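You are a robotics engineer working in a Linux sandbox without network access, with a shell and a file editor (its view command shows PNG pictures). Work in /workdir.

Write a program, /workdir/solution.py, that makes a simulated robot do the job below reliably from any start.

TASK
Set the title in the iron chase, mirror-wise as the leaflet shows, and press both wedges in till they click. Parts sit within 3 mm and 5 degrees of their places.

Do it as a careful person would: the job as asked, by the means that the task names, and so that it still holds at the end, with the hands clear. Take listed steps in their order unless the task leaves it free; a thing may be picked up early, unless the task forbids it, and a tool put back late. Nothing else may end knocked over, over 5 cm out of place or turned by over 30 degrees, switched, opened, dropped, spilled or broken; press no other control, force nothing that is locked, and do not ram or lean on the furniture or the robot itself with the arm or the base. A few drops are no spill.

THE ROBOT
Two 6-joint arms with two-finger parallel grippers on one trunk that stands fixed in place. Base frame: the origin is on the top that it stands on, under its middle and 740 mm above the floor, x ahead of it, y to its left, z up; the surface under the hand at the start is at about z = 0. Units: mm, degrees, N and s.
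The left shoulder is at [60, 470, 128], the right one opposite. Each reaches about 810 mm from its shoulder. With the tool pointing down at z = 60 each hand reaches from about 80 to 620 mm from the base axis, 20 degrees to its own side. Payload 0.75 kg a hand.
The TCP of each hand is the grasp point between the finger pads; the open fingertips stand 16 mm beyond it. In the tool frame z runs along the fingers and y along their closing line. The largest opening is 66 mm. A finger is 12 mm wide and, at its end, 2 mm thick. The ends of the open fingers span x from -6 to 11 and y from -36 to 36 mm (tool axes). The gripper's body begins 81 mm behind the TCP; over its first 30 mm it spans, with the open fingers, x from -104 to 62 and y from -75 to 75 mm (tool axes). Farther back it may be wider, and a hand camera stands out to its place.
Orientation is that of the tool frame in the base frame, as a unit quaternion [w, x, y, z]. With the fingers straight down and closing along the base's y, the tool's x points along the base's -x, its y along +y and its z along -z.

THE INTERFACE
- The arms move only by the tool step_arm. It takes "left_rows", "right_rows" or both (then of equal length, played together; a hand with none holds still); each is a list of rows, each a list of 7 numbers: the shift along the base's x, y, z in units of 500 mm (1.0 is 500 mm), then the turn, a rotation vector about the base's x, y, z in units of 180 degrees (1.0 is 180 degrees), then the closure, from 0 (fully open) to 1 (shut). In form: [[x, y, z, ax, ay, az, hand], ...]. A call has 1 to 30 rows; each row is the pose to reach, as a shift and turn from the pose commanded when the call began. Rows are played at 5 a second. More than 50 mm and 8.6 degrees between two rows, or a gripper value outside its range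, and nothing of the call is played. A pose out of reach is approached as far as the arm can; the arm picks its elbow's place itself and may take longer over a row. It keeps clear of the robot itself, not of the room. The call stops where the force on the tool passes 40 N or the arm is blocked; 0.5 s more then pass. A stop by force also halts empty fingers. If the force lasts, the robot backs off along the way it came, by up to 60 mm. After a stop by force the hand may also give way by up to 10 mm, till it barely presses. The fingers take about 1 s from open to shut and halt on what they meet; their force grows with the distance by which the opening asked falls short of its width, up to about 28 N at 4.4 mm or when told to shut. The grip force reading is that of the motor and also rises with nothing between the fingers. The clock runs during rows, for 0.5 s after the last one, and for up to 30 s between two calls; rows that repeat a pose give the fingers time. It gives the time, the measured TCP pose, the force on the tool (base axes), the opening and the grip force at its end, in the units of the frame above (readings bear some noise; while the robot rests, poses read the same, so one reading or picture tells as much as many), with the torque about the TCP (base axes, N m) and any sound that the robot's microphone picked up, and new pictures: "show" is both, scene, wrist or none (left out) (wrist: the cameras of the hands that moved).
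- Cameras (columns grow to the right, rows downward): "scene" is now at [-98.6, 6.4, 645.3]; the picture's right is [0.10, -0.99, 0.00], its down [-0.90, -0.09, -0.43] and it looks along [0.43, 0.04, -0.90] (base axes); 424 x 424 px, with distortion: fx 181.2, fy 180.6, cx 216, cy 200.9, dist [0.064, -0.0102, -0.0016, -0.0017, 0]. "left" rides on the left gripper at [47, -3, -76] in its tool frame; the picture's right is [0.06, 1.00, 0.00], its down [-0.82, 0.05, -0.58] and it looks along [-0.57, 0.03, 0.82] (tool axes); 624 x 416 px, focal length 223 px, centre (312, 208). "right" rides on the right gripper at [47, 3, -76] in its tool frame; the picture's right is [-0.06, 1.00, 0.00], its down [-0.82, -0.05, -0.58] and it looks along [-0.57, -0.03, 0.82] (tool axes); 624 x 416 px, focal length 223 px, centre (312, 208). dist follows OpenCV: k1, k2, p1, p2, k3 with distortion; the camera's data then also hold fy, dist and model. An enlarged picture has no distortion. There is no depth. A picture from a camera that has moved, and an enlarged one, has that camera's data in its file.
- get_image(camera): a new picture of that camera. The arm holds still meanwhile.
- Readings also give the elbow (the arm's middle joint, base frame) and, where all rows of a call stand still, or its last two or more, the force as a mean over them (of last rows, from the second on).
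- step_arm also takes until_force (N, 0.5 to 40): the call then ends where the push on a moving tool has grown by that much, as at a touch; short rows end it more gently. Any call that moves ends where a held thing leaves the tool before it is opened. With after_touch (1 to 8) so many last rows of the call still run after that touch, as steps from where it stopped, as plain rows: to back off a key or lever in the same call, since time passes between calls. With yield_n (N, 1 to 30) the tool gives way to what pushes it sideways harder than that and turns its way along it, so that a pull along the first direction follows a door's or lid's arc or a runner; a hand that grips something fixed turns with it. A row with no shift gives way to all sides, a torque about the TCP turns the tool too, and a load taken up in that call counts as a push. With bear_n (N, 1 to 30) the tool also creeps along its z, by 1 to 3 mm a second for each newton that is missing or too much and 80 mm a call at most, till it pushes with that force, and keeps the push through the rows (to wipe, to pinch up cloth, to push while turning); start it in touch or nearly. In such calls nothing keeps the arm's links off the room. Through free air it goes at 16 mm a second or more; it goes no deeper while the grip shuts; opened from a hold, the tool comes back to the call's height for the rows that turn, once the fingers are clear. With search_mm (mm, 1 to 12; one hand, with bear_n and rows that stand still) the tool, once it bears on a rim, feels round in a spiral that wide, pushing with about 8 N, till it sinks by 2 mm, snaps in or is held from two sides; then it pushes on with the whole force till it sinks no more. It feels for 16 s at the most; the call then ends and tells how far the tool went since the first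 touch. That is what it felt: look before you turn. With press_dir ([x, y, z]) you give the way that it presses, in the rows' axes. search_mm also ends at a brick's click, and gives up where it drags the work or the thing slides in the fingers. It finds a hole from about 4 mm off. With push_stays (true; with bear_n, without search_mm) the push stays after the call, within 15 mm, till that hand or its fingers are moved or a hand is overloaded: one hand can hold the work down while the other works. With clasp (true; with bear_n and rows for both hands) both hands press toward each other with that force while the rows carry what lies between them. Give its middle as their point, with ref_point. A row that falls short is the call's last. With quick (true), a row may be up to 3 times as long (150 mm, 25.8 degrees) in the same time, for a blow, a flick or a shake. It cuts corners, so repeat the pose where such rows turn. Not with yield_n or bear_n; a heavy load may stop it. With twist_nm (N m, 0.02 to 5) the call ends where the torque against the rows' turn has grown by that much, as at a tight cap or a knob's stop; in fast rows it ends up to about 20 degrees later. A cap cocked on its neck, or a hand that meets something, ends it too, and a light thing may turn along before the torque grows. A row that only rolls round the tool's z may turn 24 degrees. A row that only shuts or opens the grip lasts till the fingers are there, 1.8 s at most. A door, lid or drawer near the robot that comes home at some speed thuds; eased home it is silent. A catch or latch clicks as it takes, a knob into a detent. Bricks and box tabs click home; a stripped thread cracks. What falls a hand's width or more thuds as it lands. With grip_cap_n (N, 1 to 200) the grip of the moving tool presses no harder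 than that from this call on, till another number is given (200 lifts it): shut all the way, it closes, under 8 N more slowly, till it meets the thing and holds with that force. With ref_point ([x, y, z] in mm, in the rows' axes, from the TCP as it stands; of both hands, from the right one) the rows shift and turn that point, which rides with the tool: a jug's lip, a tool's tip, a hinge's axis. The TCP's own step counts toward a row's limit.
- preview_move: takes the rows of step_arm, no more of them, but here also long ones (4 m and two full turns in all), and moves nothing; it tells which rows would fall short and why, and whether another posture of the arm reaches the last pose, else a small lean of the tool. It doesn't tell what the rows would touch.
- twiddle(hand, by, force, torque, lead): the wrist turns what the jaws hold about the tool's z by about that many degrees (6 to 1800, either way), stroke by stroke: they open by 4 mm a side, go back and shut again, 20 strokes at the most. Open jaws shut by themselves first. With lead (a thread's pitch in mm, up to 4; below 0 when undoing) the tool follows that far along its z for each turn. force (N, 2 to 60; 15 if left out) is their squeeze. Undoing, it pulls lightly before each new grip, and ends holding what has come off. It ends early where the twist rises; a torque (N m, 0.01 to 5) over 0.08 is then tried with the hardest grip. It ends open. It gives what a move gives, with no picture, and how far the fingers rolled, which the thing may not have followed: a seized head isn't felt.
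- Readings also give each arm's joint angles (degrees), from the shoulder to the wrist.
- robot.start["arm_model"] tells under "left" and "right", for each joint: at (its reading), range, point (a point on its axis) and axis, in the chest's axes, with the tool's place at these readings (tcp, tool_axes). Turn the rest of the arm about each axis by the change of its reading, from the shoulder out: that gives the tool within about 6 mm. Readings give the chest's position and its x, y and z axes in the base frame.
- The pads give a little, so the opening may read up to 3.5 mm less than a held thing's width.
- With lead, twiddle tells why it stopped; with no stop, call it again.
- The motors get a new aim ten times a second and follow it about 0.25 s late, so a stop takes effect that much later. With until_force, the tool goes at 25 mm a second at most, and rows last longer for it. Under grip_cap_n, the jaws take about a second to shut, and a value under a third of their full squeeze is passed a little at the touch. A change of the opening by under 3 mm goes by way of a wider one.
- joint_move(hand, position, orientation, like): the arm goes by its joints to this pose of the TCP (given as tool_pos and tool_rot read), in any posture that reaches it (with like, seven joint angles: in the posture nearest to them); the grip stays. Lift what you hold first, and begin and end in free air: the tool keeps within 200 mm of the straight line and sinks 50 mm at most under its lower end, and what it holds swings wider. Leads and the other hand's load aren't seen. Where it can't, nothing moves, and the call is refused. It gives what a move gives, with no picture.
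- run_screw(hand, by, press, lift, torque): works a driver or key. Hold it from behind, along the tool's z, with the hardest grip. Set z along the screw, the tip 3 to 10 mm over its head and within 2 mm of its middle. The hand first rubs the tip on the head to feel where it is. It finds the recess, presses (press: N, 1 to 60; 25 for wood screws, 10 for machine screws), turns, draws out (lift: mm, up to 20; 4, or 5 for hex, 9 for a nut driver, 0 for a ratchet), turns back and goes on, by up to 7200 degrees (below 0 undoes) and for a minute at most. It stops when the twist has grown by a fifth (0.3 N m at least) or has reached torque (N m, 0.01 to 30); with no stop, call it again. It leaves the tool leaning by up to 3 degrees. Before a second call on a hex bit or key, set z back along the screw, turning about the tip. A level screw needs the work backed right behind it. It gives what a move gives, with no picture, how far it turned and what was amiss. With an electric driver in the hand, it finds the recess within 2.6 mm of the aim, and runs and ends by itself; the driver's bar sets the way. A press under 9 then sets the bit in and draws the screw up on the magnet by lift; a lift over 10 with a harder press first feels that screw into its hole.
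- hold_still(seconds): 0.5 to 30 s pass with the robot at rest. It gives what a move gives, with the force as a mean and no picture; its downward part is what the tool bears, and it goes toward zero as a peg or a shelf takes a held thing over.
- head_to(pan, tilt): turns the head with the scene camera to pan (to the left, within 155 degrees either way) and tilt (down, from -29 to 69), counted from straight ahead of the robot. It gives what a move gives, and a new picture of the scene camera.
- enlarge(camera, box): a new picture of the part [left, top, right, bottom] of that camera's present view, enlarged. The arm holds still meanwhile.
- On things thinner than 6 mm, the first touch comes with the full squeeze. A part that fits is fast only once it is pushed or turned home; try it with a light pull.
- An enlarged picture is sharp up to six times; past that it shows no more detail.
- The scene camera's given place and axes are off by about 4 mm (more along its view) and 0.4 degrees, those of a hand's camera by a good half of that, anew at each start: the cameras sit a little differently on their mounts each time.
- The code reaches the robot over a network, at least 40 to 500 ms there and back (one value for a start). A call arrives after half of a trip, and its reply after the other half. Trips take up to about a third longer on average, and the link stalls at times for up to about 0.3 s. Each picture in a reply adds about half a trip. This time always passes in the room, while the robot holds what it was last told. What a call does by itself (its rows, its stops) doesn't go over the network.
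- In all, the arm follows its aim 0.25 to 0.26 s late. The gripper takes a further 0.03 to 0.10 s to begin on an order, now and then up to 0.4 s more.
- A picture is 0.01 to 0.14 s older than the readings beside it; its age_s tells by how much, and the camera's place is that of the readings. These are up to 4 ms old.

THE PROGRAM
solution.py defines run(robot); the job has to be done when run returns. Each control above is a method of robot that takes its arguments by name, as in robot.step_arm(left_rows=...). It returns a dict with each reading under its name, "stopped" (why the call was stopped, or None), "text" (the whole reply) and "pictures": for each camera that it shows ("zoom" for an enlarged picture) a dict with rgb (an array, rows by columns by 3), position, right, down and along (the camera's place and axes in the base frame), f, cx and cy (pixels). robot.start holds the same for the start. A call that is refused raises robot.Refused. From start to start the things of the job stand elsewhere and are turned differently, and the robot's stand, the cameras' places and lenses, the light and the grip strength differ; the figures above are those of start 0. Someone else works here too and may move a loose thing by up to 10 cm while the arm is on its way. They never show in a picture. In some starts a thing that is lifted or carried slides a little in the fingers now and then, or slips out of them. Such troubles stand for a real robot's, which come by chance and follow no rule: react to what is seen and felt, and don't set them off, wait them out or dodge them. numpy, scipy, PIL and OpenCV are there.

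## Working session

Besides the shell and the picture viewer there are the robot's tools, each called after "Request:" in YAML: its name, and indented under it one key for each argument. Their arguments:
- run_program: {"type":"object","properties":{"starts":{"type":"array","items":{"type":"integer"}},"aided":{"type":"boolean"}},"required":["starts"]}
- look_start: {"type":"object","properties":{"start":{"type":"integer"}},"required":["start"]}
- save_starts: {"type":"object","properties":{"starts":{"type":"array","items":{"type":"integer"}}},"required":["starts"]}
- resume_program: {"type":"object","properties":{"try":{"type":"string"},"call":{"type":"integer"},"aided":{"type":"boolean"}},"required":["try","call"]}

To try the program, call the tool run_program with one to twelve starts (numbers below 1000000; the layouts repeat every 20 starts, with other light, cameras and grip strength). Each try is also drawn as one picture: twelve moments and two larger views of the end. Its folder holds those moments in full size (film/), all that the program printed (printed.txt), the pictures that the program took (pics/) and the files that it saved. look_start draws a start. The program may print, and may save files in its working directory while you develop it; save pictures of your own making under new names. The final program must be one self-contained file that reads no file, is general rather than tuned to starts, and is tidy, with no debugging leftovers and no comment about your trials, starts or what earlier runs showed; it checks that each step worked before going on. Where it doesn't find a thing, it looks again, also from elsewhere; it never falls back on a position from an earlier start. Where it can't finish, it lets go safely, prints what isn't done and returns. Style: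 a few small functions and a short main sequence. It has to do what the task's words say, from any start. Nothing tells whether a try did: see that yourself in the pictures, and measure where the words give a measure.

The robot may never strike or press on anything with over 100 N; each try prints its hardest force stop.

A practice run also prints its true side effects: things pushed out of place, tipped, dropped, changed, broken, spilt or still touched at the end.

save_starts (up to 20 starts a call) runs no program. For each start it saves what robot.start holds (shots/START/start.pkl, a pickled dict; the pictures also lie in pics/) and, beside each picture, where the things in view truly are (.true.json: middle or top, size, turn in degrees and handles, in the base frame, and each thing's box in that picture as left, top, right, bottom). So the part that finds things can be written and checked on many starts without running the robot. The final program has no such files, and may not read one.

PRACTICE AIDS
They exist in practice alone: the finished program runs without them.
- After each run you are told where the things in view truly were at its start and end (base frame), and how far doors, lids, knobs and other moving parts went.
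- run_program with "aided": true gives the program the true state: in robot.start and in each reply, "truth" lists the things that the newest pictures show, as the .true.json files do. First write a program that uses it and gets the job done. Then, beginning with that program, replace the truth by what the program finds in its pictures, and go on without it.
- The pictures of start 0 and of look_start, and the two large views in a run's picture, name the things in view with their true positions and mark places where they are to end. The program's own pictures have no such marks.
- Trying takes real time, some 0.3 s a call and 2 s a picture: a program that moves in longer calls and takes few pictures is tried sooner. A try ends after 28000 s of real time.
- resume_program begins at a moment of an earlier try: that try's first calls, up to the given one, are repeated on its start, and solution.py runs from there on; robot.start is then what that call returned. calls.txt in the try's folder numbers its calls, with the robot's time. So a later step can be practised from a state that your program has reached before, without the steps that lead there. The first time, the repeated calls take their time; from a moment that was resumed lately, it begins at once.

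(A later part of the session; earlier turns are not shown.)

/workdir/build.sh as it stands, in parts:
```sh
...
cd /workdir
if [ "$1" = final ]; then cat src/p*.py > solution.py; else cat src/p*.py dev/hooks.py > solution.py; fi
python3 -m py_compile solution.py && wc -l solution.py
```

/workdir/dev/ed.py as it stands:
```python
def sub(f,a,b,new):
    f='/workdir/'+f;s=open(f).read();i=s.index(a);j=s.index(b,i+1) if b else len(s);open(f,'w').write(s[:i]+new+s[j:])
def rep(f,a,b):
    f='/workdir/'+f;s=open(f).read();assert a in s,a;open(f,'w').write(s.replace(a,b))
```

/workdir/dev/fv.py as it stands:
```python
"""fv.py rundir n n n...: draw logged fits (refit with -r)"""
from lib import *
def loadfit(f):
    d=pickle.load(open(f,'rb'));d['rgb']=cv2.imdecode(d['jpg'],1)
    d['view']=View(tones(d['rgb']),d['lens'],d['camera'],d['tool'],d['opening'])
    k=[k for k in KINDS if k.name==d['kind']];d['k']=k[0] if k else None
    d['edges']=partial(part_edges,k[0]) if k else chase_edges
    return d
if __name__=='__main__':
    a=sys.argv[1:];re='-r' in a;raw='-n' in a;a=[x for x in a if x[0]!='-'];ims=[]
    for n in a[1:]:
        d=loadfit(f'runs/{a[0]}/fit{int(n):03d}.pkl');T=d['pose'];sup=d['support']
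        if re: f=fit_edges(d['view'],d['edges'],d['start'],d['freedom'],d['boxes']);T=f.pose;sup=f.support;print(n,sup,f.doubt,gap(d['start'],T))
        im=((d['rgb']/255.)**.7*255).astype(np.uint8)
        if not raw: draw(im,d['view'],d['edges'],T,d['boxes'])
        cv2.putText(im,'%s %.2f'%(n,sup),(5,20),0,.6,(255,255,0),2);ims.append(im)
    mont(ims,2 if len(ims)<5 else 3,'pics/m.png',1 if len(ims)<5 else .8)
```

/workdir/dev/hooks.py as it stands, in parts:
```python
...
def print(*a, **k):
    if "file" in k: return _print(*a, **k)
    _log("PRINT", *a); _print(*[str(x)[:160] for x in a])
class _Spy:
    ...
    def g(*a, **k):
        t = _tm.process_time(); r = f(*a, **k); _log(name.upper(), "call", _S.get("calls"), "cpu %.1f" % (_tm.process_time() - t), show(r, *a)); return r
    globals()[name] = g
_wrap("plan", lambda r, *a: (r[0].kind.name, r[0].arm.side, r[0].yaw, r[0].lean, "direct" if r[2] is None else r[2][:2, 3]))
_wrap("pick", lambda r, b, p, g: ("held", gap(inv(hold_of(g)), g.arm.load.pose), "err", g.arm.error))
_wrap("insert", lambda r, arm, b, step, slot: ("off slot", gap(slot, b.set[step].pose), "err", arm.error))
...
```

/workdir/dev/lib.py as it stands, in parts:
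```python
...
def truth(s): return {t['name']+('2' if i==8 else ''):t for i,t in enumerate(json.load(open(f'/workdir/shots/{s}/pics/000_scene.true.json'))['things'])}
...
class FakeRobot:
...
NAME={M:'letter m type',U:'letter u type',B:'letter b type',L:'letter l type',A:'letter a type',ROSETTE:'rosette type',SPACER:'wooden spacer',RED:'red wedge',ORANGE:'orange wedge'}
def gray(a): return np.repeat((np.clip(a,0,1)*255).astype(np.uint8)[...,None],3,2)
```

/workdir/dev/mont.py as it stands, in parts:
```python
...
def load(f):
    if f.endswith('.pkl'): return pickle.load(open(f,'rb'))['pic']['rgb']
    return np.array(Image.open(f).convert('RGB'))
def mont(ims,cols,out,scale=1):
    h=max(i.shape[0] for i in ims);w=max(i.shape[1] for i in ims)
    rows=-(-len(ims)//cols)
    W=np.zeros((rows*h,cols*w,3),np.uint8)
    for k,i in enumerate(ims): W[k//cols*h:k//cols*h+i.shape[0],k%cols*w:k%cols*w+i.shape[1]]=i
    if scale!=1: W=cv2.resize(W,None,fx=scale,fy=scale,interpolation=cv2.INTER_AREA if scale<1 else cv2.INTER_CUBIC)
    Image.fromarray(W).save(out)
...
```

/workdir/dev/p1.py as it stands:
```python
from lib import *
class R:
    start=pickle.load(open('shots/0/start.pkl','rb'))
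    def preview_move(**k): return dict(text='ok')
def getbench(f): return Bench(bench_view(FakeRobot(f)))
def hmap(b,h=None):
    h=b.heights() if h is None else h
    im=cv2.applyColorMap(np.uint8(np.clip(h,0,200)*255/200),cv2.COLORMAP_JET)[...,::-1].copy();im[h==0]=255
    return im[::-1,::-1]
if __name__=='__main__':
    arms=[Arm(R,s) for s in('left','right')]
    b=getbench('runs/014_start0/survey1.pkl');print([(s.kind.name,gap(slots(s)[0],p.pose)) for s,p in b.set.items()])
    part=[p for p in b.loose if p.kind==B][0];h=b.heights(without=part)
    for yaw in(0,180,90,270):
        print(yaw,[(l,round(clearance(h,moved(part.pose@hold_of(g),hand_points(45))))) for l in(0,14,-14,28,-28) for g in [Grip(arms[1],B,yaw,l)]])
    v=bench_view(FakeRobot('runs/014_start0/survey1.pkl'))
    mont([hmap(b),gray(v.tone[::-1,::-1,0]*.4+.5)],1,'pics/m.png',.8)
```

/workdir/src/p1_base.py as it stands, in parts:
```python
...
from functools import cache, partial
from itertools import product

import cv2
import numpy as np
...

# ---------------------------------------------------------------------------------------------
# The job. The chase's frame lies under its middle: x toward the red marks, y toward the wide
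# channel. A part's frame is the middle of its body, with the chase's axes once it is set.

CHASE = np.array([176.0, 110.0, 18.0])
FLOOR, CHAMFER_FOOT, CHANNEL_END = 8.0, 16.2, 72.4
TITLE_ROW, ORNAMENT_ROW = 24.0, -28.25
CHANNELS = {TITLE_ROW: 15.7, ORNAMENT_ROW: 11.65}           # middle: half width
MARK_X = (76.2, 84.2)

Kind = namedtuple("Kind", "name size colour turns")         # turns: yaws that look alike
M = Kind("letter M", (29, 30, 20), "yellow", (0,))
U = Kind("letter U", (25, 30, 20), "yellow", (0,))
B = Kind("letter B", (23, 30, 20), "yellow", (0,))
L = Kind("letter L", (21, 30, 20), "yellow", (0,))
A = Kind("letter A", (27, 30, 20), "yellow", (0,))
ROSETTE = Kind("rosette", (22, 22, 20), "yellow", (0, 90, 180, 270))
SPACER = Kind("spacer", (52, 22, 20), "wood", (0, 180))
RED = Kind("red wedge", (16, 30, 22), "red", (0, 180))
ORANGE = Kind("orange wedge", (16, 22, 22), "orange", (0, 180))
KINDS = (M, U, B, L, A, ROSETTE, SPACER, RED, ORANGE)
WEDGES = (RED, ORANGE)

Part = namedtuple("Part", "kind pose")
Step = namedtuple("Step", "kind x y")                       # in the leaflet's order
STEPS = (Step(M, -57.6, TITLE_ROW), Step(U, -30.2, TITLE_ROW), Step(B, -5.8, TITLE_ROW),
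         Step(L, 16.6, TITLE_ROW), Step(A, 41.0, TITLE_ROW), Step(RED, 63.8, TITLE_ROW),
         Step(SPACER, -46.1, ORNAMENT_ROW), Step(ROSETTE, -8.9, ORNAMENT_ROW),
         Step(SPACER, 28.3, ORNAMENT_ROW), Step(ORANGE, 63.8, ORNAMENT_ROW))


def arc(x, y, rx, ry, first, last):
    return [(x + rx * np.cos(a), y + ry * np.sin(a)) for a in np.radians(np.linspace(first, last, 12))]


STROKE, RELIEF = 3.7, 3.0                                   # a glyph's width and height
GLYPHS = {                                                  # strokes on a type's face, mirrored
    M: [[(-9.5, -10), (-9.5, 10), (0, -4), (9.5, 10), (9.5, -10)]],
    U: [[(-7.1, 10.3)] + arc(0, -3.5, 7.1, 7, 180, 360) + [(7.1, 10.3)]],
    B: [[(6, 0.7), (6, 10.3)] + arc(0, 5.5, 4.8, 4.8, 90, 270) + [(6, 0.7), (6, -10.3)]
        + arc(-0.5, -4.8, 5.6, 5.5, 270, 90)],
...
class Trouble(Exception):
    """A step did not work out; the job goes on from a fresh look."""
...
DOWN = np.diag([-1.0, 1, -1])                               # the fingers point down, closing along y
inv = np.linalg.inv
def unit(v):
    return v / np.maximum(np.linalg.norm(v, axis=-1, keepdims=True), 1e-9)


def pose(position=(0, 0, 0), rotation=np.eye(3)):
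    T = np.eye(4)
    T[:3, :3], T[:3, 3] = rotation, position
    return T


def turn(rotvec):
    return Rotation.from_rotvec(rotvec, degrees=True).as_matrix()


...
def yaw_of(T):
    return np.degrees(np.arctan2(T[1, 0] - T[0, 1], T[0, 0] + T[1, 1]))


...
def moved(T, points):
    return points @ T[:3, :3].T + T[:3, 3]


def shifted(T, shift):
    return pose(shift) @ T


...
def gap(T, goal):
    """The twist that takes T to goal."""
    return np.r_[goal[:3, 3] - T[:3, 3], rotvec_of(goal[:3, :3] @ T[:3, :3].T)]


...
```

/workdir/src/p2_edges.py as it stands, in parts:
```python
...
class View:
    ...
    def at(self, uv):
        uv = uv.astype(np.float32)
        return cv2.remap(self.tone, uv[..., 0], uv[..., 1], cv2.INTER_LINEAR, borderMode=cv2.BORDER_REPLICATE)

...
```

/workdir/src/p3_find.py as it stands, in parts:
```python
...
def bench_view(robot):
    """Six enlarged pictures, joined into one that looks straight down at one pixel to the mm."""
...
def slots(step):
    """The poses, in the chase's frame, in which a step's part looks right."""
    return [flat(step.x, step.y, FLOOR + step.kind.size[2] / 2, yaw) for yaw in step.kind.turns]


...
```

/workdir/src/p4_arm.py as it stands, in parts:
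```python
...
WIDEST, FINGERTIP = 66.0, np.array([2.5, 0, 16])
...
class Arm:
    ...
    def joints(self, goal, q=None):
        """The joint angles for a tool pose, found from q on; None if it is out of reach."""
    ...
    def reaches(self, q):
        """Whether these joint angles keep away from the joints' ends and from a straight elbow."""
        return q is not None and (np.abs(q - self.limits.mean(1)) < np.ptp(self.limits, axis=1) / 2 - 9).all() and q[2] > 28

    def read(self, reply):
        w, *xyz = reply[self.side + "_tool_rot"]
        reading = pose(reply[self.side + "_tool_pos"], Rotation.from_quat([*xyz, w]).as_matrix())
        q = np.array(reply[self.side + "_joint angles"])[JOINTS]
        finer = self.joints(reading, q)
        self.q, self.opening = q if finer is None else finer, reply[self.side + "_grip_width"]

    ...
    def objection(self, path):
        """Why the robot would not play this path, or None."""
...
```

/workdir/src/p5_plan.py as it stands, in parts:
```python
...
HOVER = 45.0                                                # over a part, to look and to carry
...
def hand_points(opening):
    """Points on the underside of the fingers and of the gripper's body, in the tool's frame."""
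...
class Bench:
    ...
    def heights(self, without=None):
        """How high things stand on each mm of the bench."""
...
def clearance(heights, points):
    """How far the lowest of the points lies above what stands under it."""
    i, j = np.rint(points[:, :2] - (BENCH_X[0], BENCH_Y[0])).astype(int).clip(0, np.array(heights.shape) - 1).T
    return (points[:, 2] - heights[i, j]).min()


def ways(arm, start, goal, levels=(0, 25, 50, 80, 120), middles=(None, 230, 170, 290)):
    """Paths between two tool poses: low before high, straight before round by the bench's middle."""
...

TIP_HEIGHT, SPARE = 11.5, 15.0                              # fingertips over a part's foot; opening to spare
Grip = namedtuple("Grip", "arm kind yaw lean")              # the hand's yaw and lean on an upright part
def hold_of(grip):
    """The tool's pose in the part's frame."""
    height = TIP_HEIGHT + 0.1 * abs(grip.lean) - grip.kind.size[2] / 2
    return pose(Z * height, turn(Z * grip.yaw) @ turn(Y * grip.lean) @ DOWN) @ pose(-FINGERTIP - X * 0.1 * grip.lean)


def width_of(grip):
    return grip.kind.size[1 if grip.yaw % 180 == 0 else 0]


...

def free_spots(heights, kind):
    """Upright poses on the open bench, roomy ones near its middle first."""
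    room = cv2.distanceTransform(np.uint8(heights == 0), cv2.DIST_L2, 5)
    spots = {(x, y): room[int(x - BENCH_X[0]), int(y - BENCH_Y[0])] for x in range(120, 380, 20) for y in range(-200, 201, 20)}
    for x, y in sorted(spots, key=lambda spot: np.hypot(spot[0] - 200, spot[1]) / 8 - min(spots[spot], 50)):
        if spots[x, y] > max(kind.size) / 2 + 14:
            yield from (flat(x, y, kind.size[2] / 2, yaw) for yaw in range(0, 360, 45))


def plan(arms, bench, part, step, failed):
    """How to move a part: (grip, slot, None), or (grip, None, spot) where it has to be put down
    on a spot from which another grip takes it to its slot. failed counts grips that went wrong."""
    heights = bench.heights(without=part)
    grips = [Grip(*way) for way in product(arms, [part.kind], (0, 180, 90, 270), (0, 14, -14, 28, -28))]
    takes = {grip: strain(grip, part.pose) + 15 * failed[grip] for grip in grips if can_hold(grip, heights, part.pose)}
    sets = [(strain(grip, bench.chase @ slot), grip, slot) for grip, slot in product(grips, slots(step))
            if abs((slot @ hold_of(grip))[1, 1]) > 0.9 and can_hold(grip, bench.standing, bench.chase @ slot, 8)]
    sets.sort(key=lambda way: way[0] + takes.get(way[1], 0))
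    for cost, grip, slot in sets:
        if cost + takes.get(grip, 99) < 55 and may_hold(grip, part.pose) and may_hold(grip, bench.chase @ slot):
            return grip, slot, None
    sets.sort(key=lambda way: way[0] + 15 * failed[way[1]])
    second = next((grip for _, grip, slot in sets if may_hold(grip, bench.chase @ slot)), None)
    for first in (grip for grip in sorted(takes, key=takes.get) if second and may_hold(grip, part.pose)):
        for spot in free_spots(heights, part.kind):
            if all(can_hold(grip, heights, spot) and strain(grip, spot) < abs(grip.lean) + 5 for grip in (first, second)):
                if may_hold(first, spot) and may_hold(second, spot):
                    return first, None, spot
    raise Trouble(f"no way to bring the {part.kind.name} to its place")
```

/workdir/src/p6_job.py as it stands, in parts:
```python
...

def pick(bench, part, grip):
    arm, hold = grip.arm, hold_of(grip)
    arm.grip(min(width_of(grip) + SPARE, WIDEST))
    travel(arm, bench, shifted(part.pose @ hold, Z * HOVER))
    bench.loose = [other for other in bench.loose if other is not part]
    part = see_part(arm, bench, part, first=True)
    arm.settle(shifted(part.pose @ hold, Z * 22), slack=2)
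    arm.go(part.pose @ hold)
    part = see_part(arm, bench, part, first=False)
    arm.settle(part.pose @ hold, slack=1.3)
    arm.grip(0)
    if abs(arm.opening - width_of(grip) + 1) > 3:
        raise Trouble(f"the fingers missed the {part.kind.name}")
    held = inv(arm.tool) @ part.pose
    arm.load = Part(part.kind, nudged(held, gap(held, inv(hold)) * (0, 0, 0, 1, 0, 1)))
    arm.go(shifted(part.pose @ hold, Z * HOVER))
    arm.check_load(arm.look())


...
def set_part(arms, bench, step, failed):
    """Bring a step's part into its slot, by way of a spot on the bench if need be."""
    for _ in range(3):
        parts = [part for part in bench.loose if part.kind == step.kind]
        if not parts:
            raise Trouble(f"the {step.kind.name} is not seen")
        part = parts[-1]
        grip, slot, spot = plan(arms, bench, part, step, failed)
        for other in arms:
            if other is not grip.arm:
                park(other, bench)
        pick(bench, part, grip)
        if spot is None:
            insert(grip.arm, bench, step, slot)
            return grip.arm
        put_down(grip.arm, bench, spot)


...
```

```bash
cd /workdir; grep -n -B6 -A2 "U is not" runs/015_start0/log.txt | cut -c1-200; grep -A6 "INSERT" runs/015_start0/log.txt | cut -c1-200 | tail -8; ls runs/015_start0 | grep -v fit; cat > dev/p3.py <<'E'
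from p1 import *
arms=[Arm(R,s) for s in('left','right')]
b=getbench('runs/015_start0/survey2.pkl')
part=[p for p in b.loose if p.kind==B][0];h=b.heights(without=part);print(part.pose[:3,3],yaw_of(part.pose))
for yaw in(0,180,90,270):
    print(yaw,[(l,round(clearance(h,moved(part.pose@hold_of(g),hand_points(width_of(g)+15)))),[int(g.arm.reaches(g.arm.joints(shifted(part.pose@hold_of(g),Z*z)))) for z in(0,55)]) for l in(0,14,-14,28,-28) for g in [Grip(arms[1],B,yaw,l)]])
print(arms[1].joints(part.pose@hold_of(Grip(arms[1],B,270,0))),arms[1].limits.T)
E
python3 dev/p3.py
```

```text
34-  74.8 INSERT call 35 cpu 1.4 ('off slot', array([ 0.3,  0. ,  2.6,  0.1, -0.2,  0.2]), 'err', array([-0.3,  0.3, -0.9, -0.3,  1.7, -2.9]))
35-  74.8 preview left hand would fall short: row 18, 19, 20, 21, 22 (row 18: the arm would meet the other arm; short by 20.0 mm and 6.0 degrees; no
36-  74.8 PLAN call 35 cpu 0.9 ('letter U', 'left', 0, 0, 'direct')
37-  87.1   move right n 34 to [ 270. -480.  240.] miss [-0.3  1.1  4.6  0.  -0.7  0.3]  trim [0.24, 0.23] w 38.4
38-  95.1   move left n 19 to [108.3 128.3  72.5] miss [ 1.6 -0.4 -4.9  0.3  0.1 -0.2]  trim [-0.03, -0.06] w 45.1
39-  95.1   fit 10 letter U  sup 0.03 doubt [1.8 1.2 6.4] chg [14.5 -1.   2.1 -0.4 -2.1  2.6]
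40:  95.1 PRINT Looking again: the letter U is not where it was
41- 103.4   move left n 19 to [270. 480. 240.] miss [-0.3 -0.9  1.   0.3  0.3 -0. ]  trim [-0.15, 0.16] w 54.1
42- 106.3 PRINT to do: 9
--
 166.2 INSERT call 73 cpu 1.5 ('off slot', array([ 1.1,  0.9,  2.1, -0.3, -0.2, -0.5]), 'err', array([ 0. ,  0.3,  0.1, -2.6,  0.6, -5. ]))
 166.2 PRINT Looking again: no way to bring the letter B to its place
 178.8   move left n 33 to [270. 480. 240.] miss [ 0.3 -1.8  3.1  0.1 -0.6  0. ]  trim [0.19, 0.1] w 47.6
 181.9 PRINT to do: 8
 181.9 PRINT Looking again: no way to bring the letter B to its place
 197.8 PRINT to do: 8
 197.8 PRINT Looking again: no way to bring the letter B to its place
calls.txt
film
film.png
log.txt
moves.pkl
pics
printed.txt
solution.py
survey0.pkl
survey1.pkl
survey2.pkl
survey3.pkl
survey4.pkl
[ 406.41 -210.36   10.  ] -51.999999999999986
0 [(0, -26, [1, 1]), (14, -31, [1, 1]), (-14, -47, [1, 1]), (28, -96, [1, 1]), (-28, -54, [1, 1])]
180 [(0, -26, [1, 1]), (14, -47, [1, 1]), (-14, -31, [1, 1]), (28, -54, [1, 1]), (-28, -40, [1, 1])]
90 [(0, -113, [1, 1]), (14, -192, [1, 1]), (-14, -14, [1, 1]), (28, -313, [1, 1]), (-28, -40, [1, 1])]
270 [(0, 7, [0, 0]), (14, -20, [0, 0]), (-14, -53, [0, 0]), (28, -45, [0, 0]), (-28, -148, [0, 0])]
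[ 36.83  23.09  97.65  -0.    59.22 178.79] [[-175. -104.    2. -175. -105. -175.]
 [ 175.   70.  178.  175.  126.  175.]]
```

```bash
cd /workdir; python3 - <<'E'
exec(open('dev/ed.py').read())
P='src/p5_plan.py'
sub(P,'TIP_HEIGHT, SPARE =','def free_spots','''# ---------------------------------------------------------------------------------------------
# Choosing a grip

TIP_HEIGHT = 11.5                                           # fingertips over a part's foot
SKEWS = (0, 12, -12, 24, -24)                               # closing fingers turn a part by that much
Grip = namedtuple("Grip", "arm kind yaw lean")              # the hand's yaw and lean on an upright part
Plan = namedtuple("Plan", "grip skew slot spot")


def hold_of(grip, skew=0):
    """The tool's pose in the part's frame."""
    height = TIP_HEIGHT + 0.1 * abs(grip.lean) - grip.kind.size[2] / 2
    return pose(Z * height, turn(Z * (grip.yaw + skew)) @ turn(Y * grip.lean) @ DOWN) @ pose(-FINGERTIP - X * 0.1 * grip.lean)


def width_of(grip):
    return grip.kind.size[1 if grip.yaw % 180 == 0 else 0]


def opening_for(grip, skew=0):
    return min(width_of(grip) + 13 + 0.4 * abs(skew), WIDEST)


def strain(grip, at, skew=0):
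    """A cost for holding a part there: a leaning or skew hand, a long reach, a wrist far round."""
    q = grip.arm.joints(at @ hold_of(grip, skew))
    return abs(grip.lean) + abs(skew) / 2 + max(55 - q[2], 0) / 3 + max(abs(q[5]) - 120, 0) / 10


def has_room(arm, heights, tool, opening):
    """Whether the arm reaches a pose from above, and the things around leave the hand room."""
    return (clearance(heights, moved(tool, hand_points(opening))) > 2
            and all(arm.reaches(arm.joints(shifted(tool, Z * lift))) for lift in (0, HOVER + 10)))


def can_hold(grip, heights, at, skew=0):
    return has_room(grip.arm, heights, at @ hold_of(grip, skew), opening_for(grip, skew))


def may_hold(grip, at, skew=0):
    """Whether the robot's own body leaves the hand room at a part there; the other arm will make way."""
    tool = shifted(at @ hold_of(grip, skew), -5 * unit(at[:3, 3]))
    objections = (grip.arm.objection(way + [tool]) for way in ways(grip.arm, grip.arm.tool, shifted(tool, Z * HOVER), [0], [230]))
    return any(not why or "other arm" in why for why in objections)


''')
sub(P,'def plan(',None,'''def plan(arms, bench, part, step, failed):
    """How to move a part: to its slot, or else to a spot from which another grip takes it there.
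    failed counts the grips that went wrong."""
    heights = bench.heights(without=part)
    grips = [Grip(*way) for way in product(arms, [part.kind], (0, 180, 90, 270), (0, 14, -14, 28, -28))]
    takes = sorted(((strain(grip, part.pose, skew) + 15 * failed[grip], grip, skew) for grip, skew in product(grips, SKEWS)
                    if can_hold(grip, heights, part.pose, skew)), key=itemgetter(0))
    sets = sorted(((strain(grip, bench.chase @ slot) + 15 * failed[grip], grip, slot) for grip, slot in product(grips, slots(step))
                   if abs((slot @ hold_of(grip))[1, 1]) > 0.9 and can_hold(grip, bench.standing, bench.chase @ slot)), key=itemgetter(0))
    direct = [(one + other, grip, skew, slot) for one, grip, skew in takes for other, same, slot in sets if same == grip]
    for cost, grip, skew, slot in sorted(direct, key=itemgetter(0)):
        if cost < 55 and may_hold(grip, part.pose, skew) and may_hold(grip, bench.chase @ slot):
            return Plan(grip, skew, slot, None)
    second = next((grip for _, grip, slot in sets if may_hold(grip, bench.chase @ slot)), None)
    for first, skew in ((grip, skew) for _, grip, skew in takes if second and may_hold(grip, part.pose, skew)):
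        for spot in free_spots(heights, part.kind):
            if all(can_hold(grip, heights, spot) and strain(grip, spot) < abs(grip.lean) + 5 for grip in (first, second)):
                if may_hold(first, spot) and may_hold(second, spot):
                    return Plan(first, skew, None, spot)
    raise Trouble(f"no way to bring the {part.kind.name} to its place")


''')
rep('src/p1_base.py','from itertools import product\n','from itertools import product\nfrom operator import itemgetter\n')
J='src/p6_job.py'
rep(J,'''def pick(bench, part, grip):
    arm, hold = grip.arm, hold_of(grip)
    arm.grip(min(width_of(grip) + SPARE, WIDEST))''','''def pick(bench, part, grip, skew):
    arm, hold = grip.arm, hold_of(grip, skew)
    arm.grip(opening_for(grip, skew))''')
rep(J,'gap(held, inv(hold)) *','gap(held, inv(hold_of(grip))) *')
rep(J,'grip, slot, spot = plan(','grip, skew, slot, spot = plan(')
rep(J,'pick(bench, part, grip)\n','pick(bench, part, grip, skew)\n')
H='dev/hooks.py'
rep(H,'r[0].lean, "direct" if r[2] is None else r[2][:2, 3]','r[0].lean, r[1], "direct" if r[3] is None else r[3][:2, 3]')
rep(H,'lambda r, b, p, g:','lambda r, b, p, g, s:')
E
cat > dev/p3.py <<'E'
"""offline plan for every part of saved surveys"""
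from p1 import *
import re
fs={}
for f in sorted(glob.glob('runs/008_*/survey.pkl')+glob.glob('runs/*/survey0.pkl')): fs[int(re.search(r'start(\d+)',f)[1])%20]=f
for s,f in sorted(fs.items()):
    if sys.argv[1:] and str(s) not in sys.argv[1:]: continue
    R.start=pickle.load(open(f'shots/{s}/start.pkl','rb'));arms=[Arm(R,x) for x in('left','right')];b=getbench(f);o=[];t0=time.time()
    for st in STEPS:
        try:
            part=[p for p in b.loose if p.kind==st.kind][0];g,sk,sl,sp=plan(arms,b,part,st,Counter())
            o.append('%s:%s%d%s%s%s'%(st.kind.name.split()[-1][:3],g.arm.side[0],g.yaw,'L%d'%g.lean if g.lean else '','S%d'%sk if sk else '','' if sp is None else '*'))
        except (Trouble,IndexError) as e: o.append(st.kind.name+' FAIL')
        b.loose=[p for p in b.loose if p is not part];b.set[st]=Part(st.kind,slots(st)[0])
    print(s,*o,'%.0fs'%(time.time()-t0))
E
python3 dev/p3.py; ./build.sh
```

```text
0 M:r0 U:l0 B:r0S-24 L:l0 A:l180 wed:l0 spa:r0L14 ros:l0 spa:l180 wed:l0L14 16s
3 M:r0 U:l180 B:r180 L:l0 A:l180 wed:r0L-14 spa:r0 ros:r0 spa:l0 wed:l0 20s
9 letter M FAIL U:l0 B:r0 L:l180 A:l180 wed:r0 spa:l270L14* ros:r0 spa:l180 wed:l0 15s
10 M:l0 U:l0 B:l0 L:l180 A:r0 wed:r0 spa:l180 ros:r0 spa:r0S-12 wed:l180 18s
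11 M:l180 U:l0 B:l180L-14 L:l0 A:l0 wed:l180 spa:l0 ros:r0* spa:l0 wed:l180 23s
12 M:l0 U:l0L14S12 B:r180 L:l0 A:l180S-12* wed:r0 spa:l180 ros:r0 spa:l180 wed:l0L-14 21s
16 M:r0 U:l90* B:l0S-24 L:l180 A:l180 wed:r0 spa:r0 ros:r0 spa:l180 wed:l180 18s
17 M:r180 U:r180 B:r180 L:l0 A:l0L-14 wed:r0 spa:r0 ros:r0 spa:l0 wed:r0 22s
19 M:l0 U:l0 B:l0L14S12 L:l180 A:l0 wed:r180L-14S12 spa:l0 rosette FAIL spa:l0 wed:l0 20s
1147 solution.py
```

Request:
run_program:
  starts: [0]
  aided: true

```text
start 0: the program ran to its end; ended at 425 s after 262 calls; force stops 0; side effects: none; picture: runs/016_start0/film.png
truly, at the start (base frame, mm): iron chase middle [301.0, 1.0, 9.0], turned -178.0 degrees; letter m type middle [206.0, -116.0, 12.0], turned 74.0 degrees; letter u type middle [103.0, 127.0, 12.0], turned -96.0 degrees; letter b type middle [405.0, -217.0, 12.0], turned -53.0 degrees; letter l type middle [172.0, 89.0, 12.0], turned -72.0 degrees; letter a type middle [311.0, 399.0, 12.0], turned -150.0 degrees; rosette type middle [148.0, 17.0, 12.0], turned -90.0 degrees; wooden spacer middle [321.0, 187.0, 10.0], turned -51.0 degrees; wooden spacer middle [284.0, -178.0, 10.0], turned -70.0 degrees; red wedge middle [291.0, 125.0, 11.0], turned 5.0 degrees; orange wedge middle [464.0, 316.0, 11.0], turned 173.0 degrees; title leaflet middle [476.0, 41.0, 147.0], turned -90.0 degrees; green handle middle [375.0, -275.0, 45.0], turned -90.0 degrees; red handle middle [305.0, -275.0, 45.0], turned -90.0 degrees; blue handle middle [235.0, -275.0, 45.0], turned -90.0 degrees; white handle middle [335.0, -340.0, 45.0], turned -90.0 degrees
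truly, at the end (base frame, mm): iron chase middle [301.0, 1.0, 9.0], turned -178.0 degrees; letter m type middle [359.0, -21.0, 20.0], turned -178.0 degrees; letter u type middle [331.0, -22.0, 20.0], turned -178.0 degrees; letter b type middle [404.0, -218.0, 12.0], turned -53.0 degrees; letter l type middle [172.0, 89.0, 12.0], turned -72.0 degrees; letter a type middle [311.0, 399.0, 12.0], turned -150.0 degrees; rosette type middle [148.0, 17.0, 12.0], turned -90.0 degrees; wooden spacer middle [321.0, 187.0, 10.0], turned -51.0 degrees; wooden spacer middle [284.0, -178.0, 10.0], turned -70.0 degrees; red wedge middle [291.0, 125.0, 11.0], turned 5.0 degrees; orange wedge middle [464.0, 316.0, 11.0], turned 173.0 degrees; iron tool stand middle [310.0, -520.0, 17.0], turned -90.0 degrees; ferrule middle [225.0, -465.0, 7.0], turned -90.0 degrees; ferrule middle [225.0, -520.0, 7.0], turned -90.0 degrees; ferrule middle [225.0, -410.0, 7.0], turned -90.0 degrees; yellow handle middle [235.0, -340.0, 45.0], turned -90.0 degrees
to do: 10
Looking again: the letter U is not seen in the fingers
to do: 9
Looking again: the fingers missed the letter B
to do: 8
Looking again: the fingers missed the letter B
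to do: 8
Looking again: the fingers missed the letter B
to do: 8
Looking again: the fingers missed the letter B
```

```bash
cd /workdir; cat > dev/p4.py <<'E'
from p1 import *
ims=[]
for s,k in((9,M),(19,ROSETTE)):
    R.start=pickle.load(open(f'shots/{s}/start.pkl','rb'));arms=[Arm(R,x) for x in('left','right')]
    f=f'runs/008_start{s}/survey.pkl';b=getbench(f);part=[p for p in b.loose if p.kind==k][0];h=b.heights(without=part);print(part.pose[:3,3],yaw_of(part.pose),truth(s)[NAME[k]]['centre'])
    for yaw in(0,180,90,270):
        print(yaw,[(l,round(clearance(h,moved(part.pose@hold_of(g),hand_points(width_of(g)+13)))),[int(a.reaches(a.joints(part.pose@hold_of(g)))) for a in arms]) for l in(0,14,-14,28,-28) for g in [Grip(arms[1],k,yaw,l)]])
    v=bench_view(FakeRobot(f));ims+=[hmap(b),gray(v.tone[::-1,::-1,0]*.4+.5)]
mont(ims,2,'pics/m.png',.7)
E
python3 dev/p4.py
```

```text
[ 447.74 -305.83   10.  ] -68.00000000000001 [449.0, -307.0, 12.0]
0 [(0, -44, [0, 1]), (14, -266, [0, 1]), (-14, -85, [0, 1]), (28, -316, [0, 1]), (-28, -104, [0, 1])]
180 [(0, -44, [0, 1]), (14, -103, [0, 1]), (-14, -47, [0, 1]), (28, -109, [0, 1]), (-28, -313, [0, 1])]
90 [(0, -298, [0, 1]), (14, -325, [0, 1]), (-14, -47, [0, 1]), (28, -357, [0, 1]), (-28, -64, [0, 1])]
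270 [(0, -26, [0, 0]), (14, -47, [0, 0]), (-14, -265, [0, 0]), (28, -64, [0, 0]), (-28, -335, [0, 0])]
[ 471.31 -174.99   10.  ] 4.0 [475.0, -180.0, 12.0]
0 [(0, -298, [0, 1]), (14, -325, [0, 1]), (-14, -273, [0, 1]), (28, -357, [0, 0]), (-28, -30, [0, 1])]
180 [(0, -56, [0, 1]), (14, -16, [0, 1]), (-14, -314, [0, 1]), (28, -37, [0, 1]), (-28, -335, [0, 0])]
90 [(0, -294, [0, 1]), (14, -302, [0, 1]), (-14, -301, [0, 1]), (28, -316, [0, 1]), (-28, -313, [0, 1])]
270 [(0, -294, [0, 1]), (14, -302, [0, 1]), (-14, -301, [0, 1]), (28, -316, [0, 1]), (-28, -313, [0, 1])]
```

View /workdir/pics/m.png

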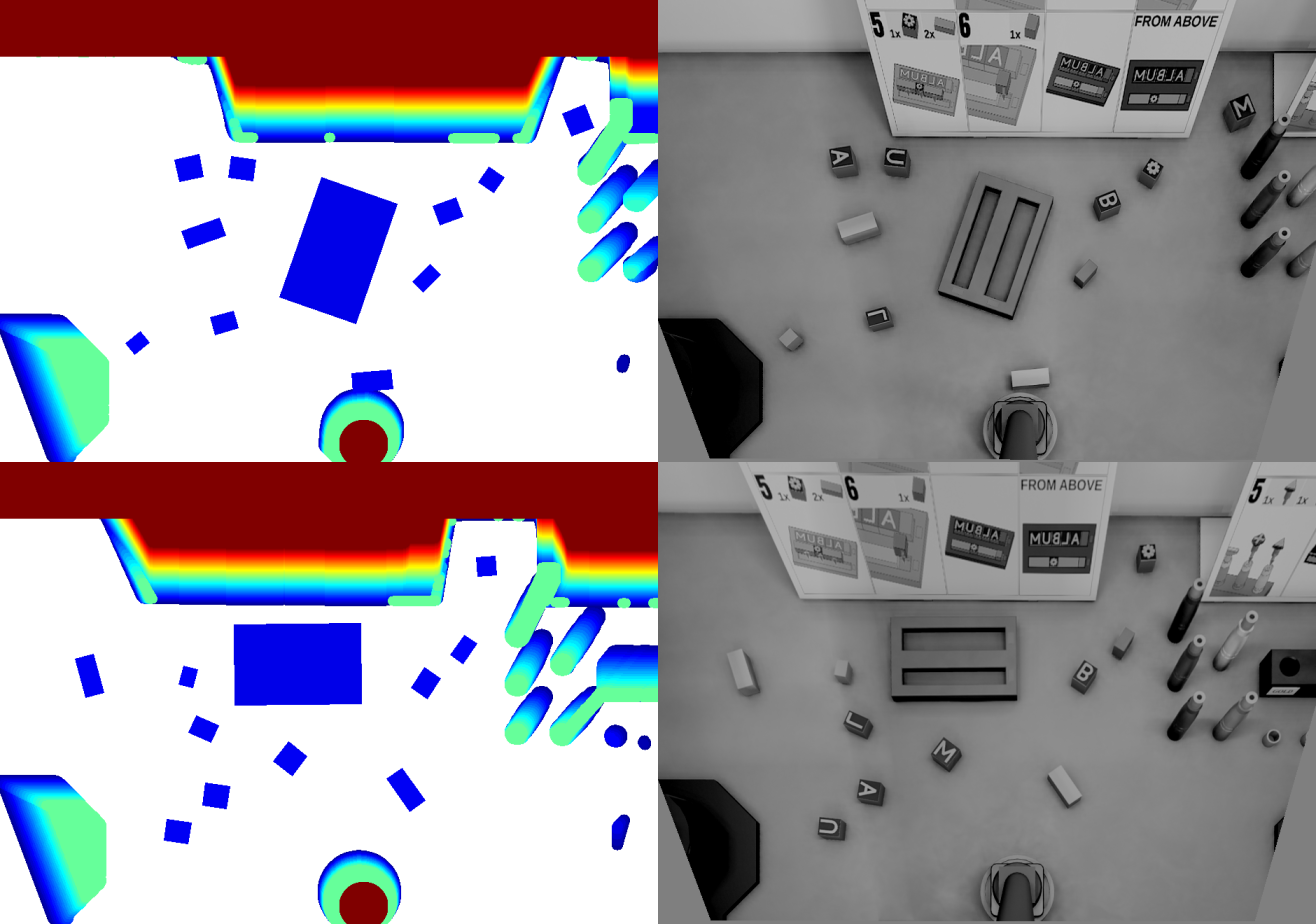

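```bash
cd /workdir; grep -B9 -A6 "U is not" runs/016_start0/log.txt | cut -c1-180; grep -m1 -B9 -A3 "missed" runs/016_start0/log.txt | cut -c1-180
```

```text
 122.8   move left n 1 to [328.2 -17.   69.2] miss [ 1.  -0.8  3.  -0.1 -0.1 -0.1]  trim [-0.32, 0.24] w 29.6
 124.6   move left n 1 to [328.2 -17.   69.2] miss [ 0.3  0.1 -1.6  0.  -0.1  0. ]  trim [-0.33, 0.16] w 29.6
 127.0   move left n 3 to [328.2 -17.   50.2] miss [ 0.7 -0.4  1.8 -0.1 -0.2  0. ]  trim [-0.31, 0.22] w 29.6
 127.0   fit 15 letter U held sup 0.71 doubt [0.1 0.1 0.3] chg [-0.  -0.   0.   0.   0.1  0. ]
 127.0   fit 16 chase  sup 0.93 doubt [0.1 0.1 0.1] chg [-0.8 -0.6  0.2 -0.  -0.2  0. ]
 127.0 SEE_CHASE call 53 cpu 0.3 est [-27.8  24.   33.5] yaw 0.0 true [-28.2  24.   32.5] yaw 0.0
 130.5   move left n 5 to [328.7 -17.   32.2] miss [ 1.1 -0.2  4.7 -0.3 -0.5 -0.2] touch trim [-0.31, 0.22] w 29.6
 130.5   fit 17 letter U held sup 0.44 doubt [0.2 0.2 0.5] chg [-1.1  0.7 -1.  -0.2  3.2  0. ]
 130.5   fit 18 letter U held sup 0.38 doubt [0.2 0.2 0.5] chg [-1.4  0.3 -1.8 -0.2  3.4  0. ]
 130.5 PRINT Looking again: the letter U is not seen in the fingers
 133.8   move left n 4 to [329.9 -17.2  75. ] miss [-0.2  0.1 -3.   0.3  0.1  0. ]  trim [-0.44, 0.27] w 29.6
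 144.1   move left n 34 to [163.1 -60.2  73.3] miss [ 0.1 -1.3  0.4 -0.7 -0.3  0.1]  trim [-0.29, 0.03] w 29.6
 144.1   fit 19 letter U held sup 1.00 doubt [0.1 0.1 0.3] chg [ 0.1 -0.1 -0.1 -0.  -0.3 -0. ]
 147.7   move left n 6 to [163.1 -60.1  23.5] miss [-0.9 -0.2  7.  -0.3 -0.3 -0.3] touch trim [-0.29, 0.03] w 29.6
 151.7   move left n 4 to [162.2 -59.7  60.1] miss [0.2 0.2 1.4 0.1 0.1 0. ]  trim [-0.3, 0.13] w 38.4
 160.1   move left n 25 to [270. 480. 240.] miss [-0.1 -0.3 -1.6  0.3 -0.2 -0.1]  trim [-0.16, -0.18] w 38.4
 223.6   move right n 1 to [334.5 -19.7  37.4] miss [-0.4  0.4  0.5 -0.  -0.   0.2] touch trim [-0.16, 0.12] w 29.7
 227.5   move right n 4 to [334.9 -19.   73.4] miss [-0.4  0.2 -0.5  0.1 -0.  -0. ]  trim [-0.14, 0.06] w 38.4
 227.5 INSERT call 93 cpu 1.3 ('off slot', array([ 0.3, -0.4,  1.5,  0. ,  0. ,  0.2]), 'err', array([-0.4,  0.5, -1.1, -0.1,  1.3, -3.6]))
 227.5 PLAN call 93 cpu 0.6 ('letter B', 'right', 180, 0, -24, 'direct')
 241.0   move right n 35 to [ 405.8 -208.9   72.5] miss [-1.   1.7  2.6  0.2  0.3 -0.2]  trim [-0.1, 0.37] w 52.4
 241.0   fit 29 letter B  sup 1.00 doubt [0.2 0.1 0.6] chg [-0.  -3.5  2.8 -0.   0.2 -1.4]
 244.0   move right n 3 to [ 406.6 -211.1   49.8] miss [-0.9 -0.3 -1.2  0.1 -0.4  0.1]  trim [-0.02, 0.16] w 52.4
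 246.3   move right n 3 to [ 406.6 -211.1   27.8] miss [-0.2  0.1 -2.1  0.2  0.   0.2]  trim [-0.06, 0.09] w 52.4
 246.3   fit 30 letter B  sup 0.64 doubt [0.2 0.1 0.3] chg [-0.4 -0.7 -0.5  0.   0.1 -0.1]
 248.8 PRINT Looking again: the fingers missed the letter B
 254.8   move right n 6 to [ 406.1 -210.9   75. ] miss [ 0.3 -0.9  0.3  0.  -0.3  0.2]  trim [0.02, -0.01] w 44.7
 267.2   move right n 40 to [ 270. -480.  240.] miss [ 0.5 -1.3 -2.5  0.2  0.3  0.2]  trim [-0.2, -0.19] w 44.7
 268.6 PRINT to do: 8
```

```bash
cd /workdir; python3 dev/fv.py 016_start0 15 17 29 30
```

```text
(no output)
```

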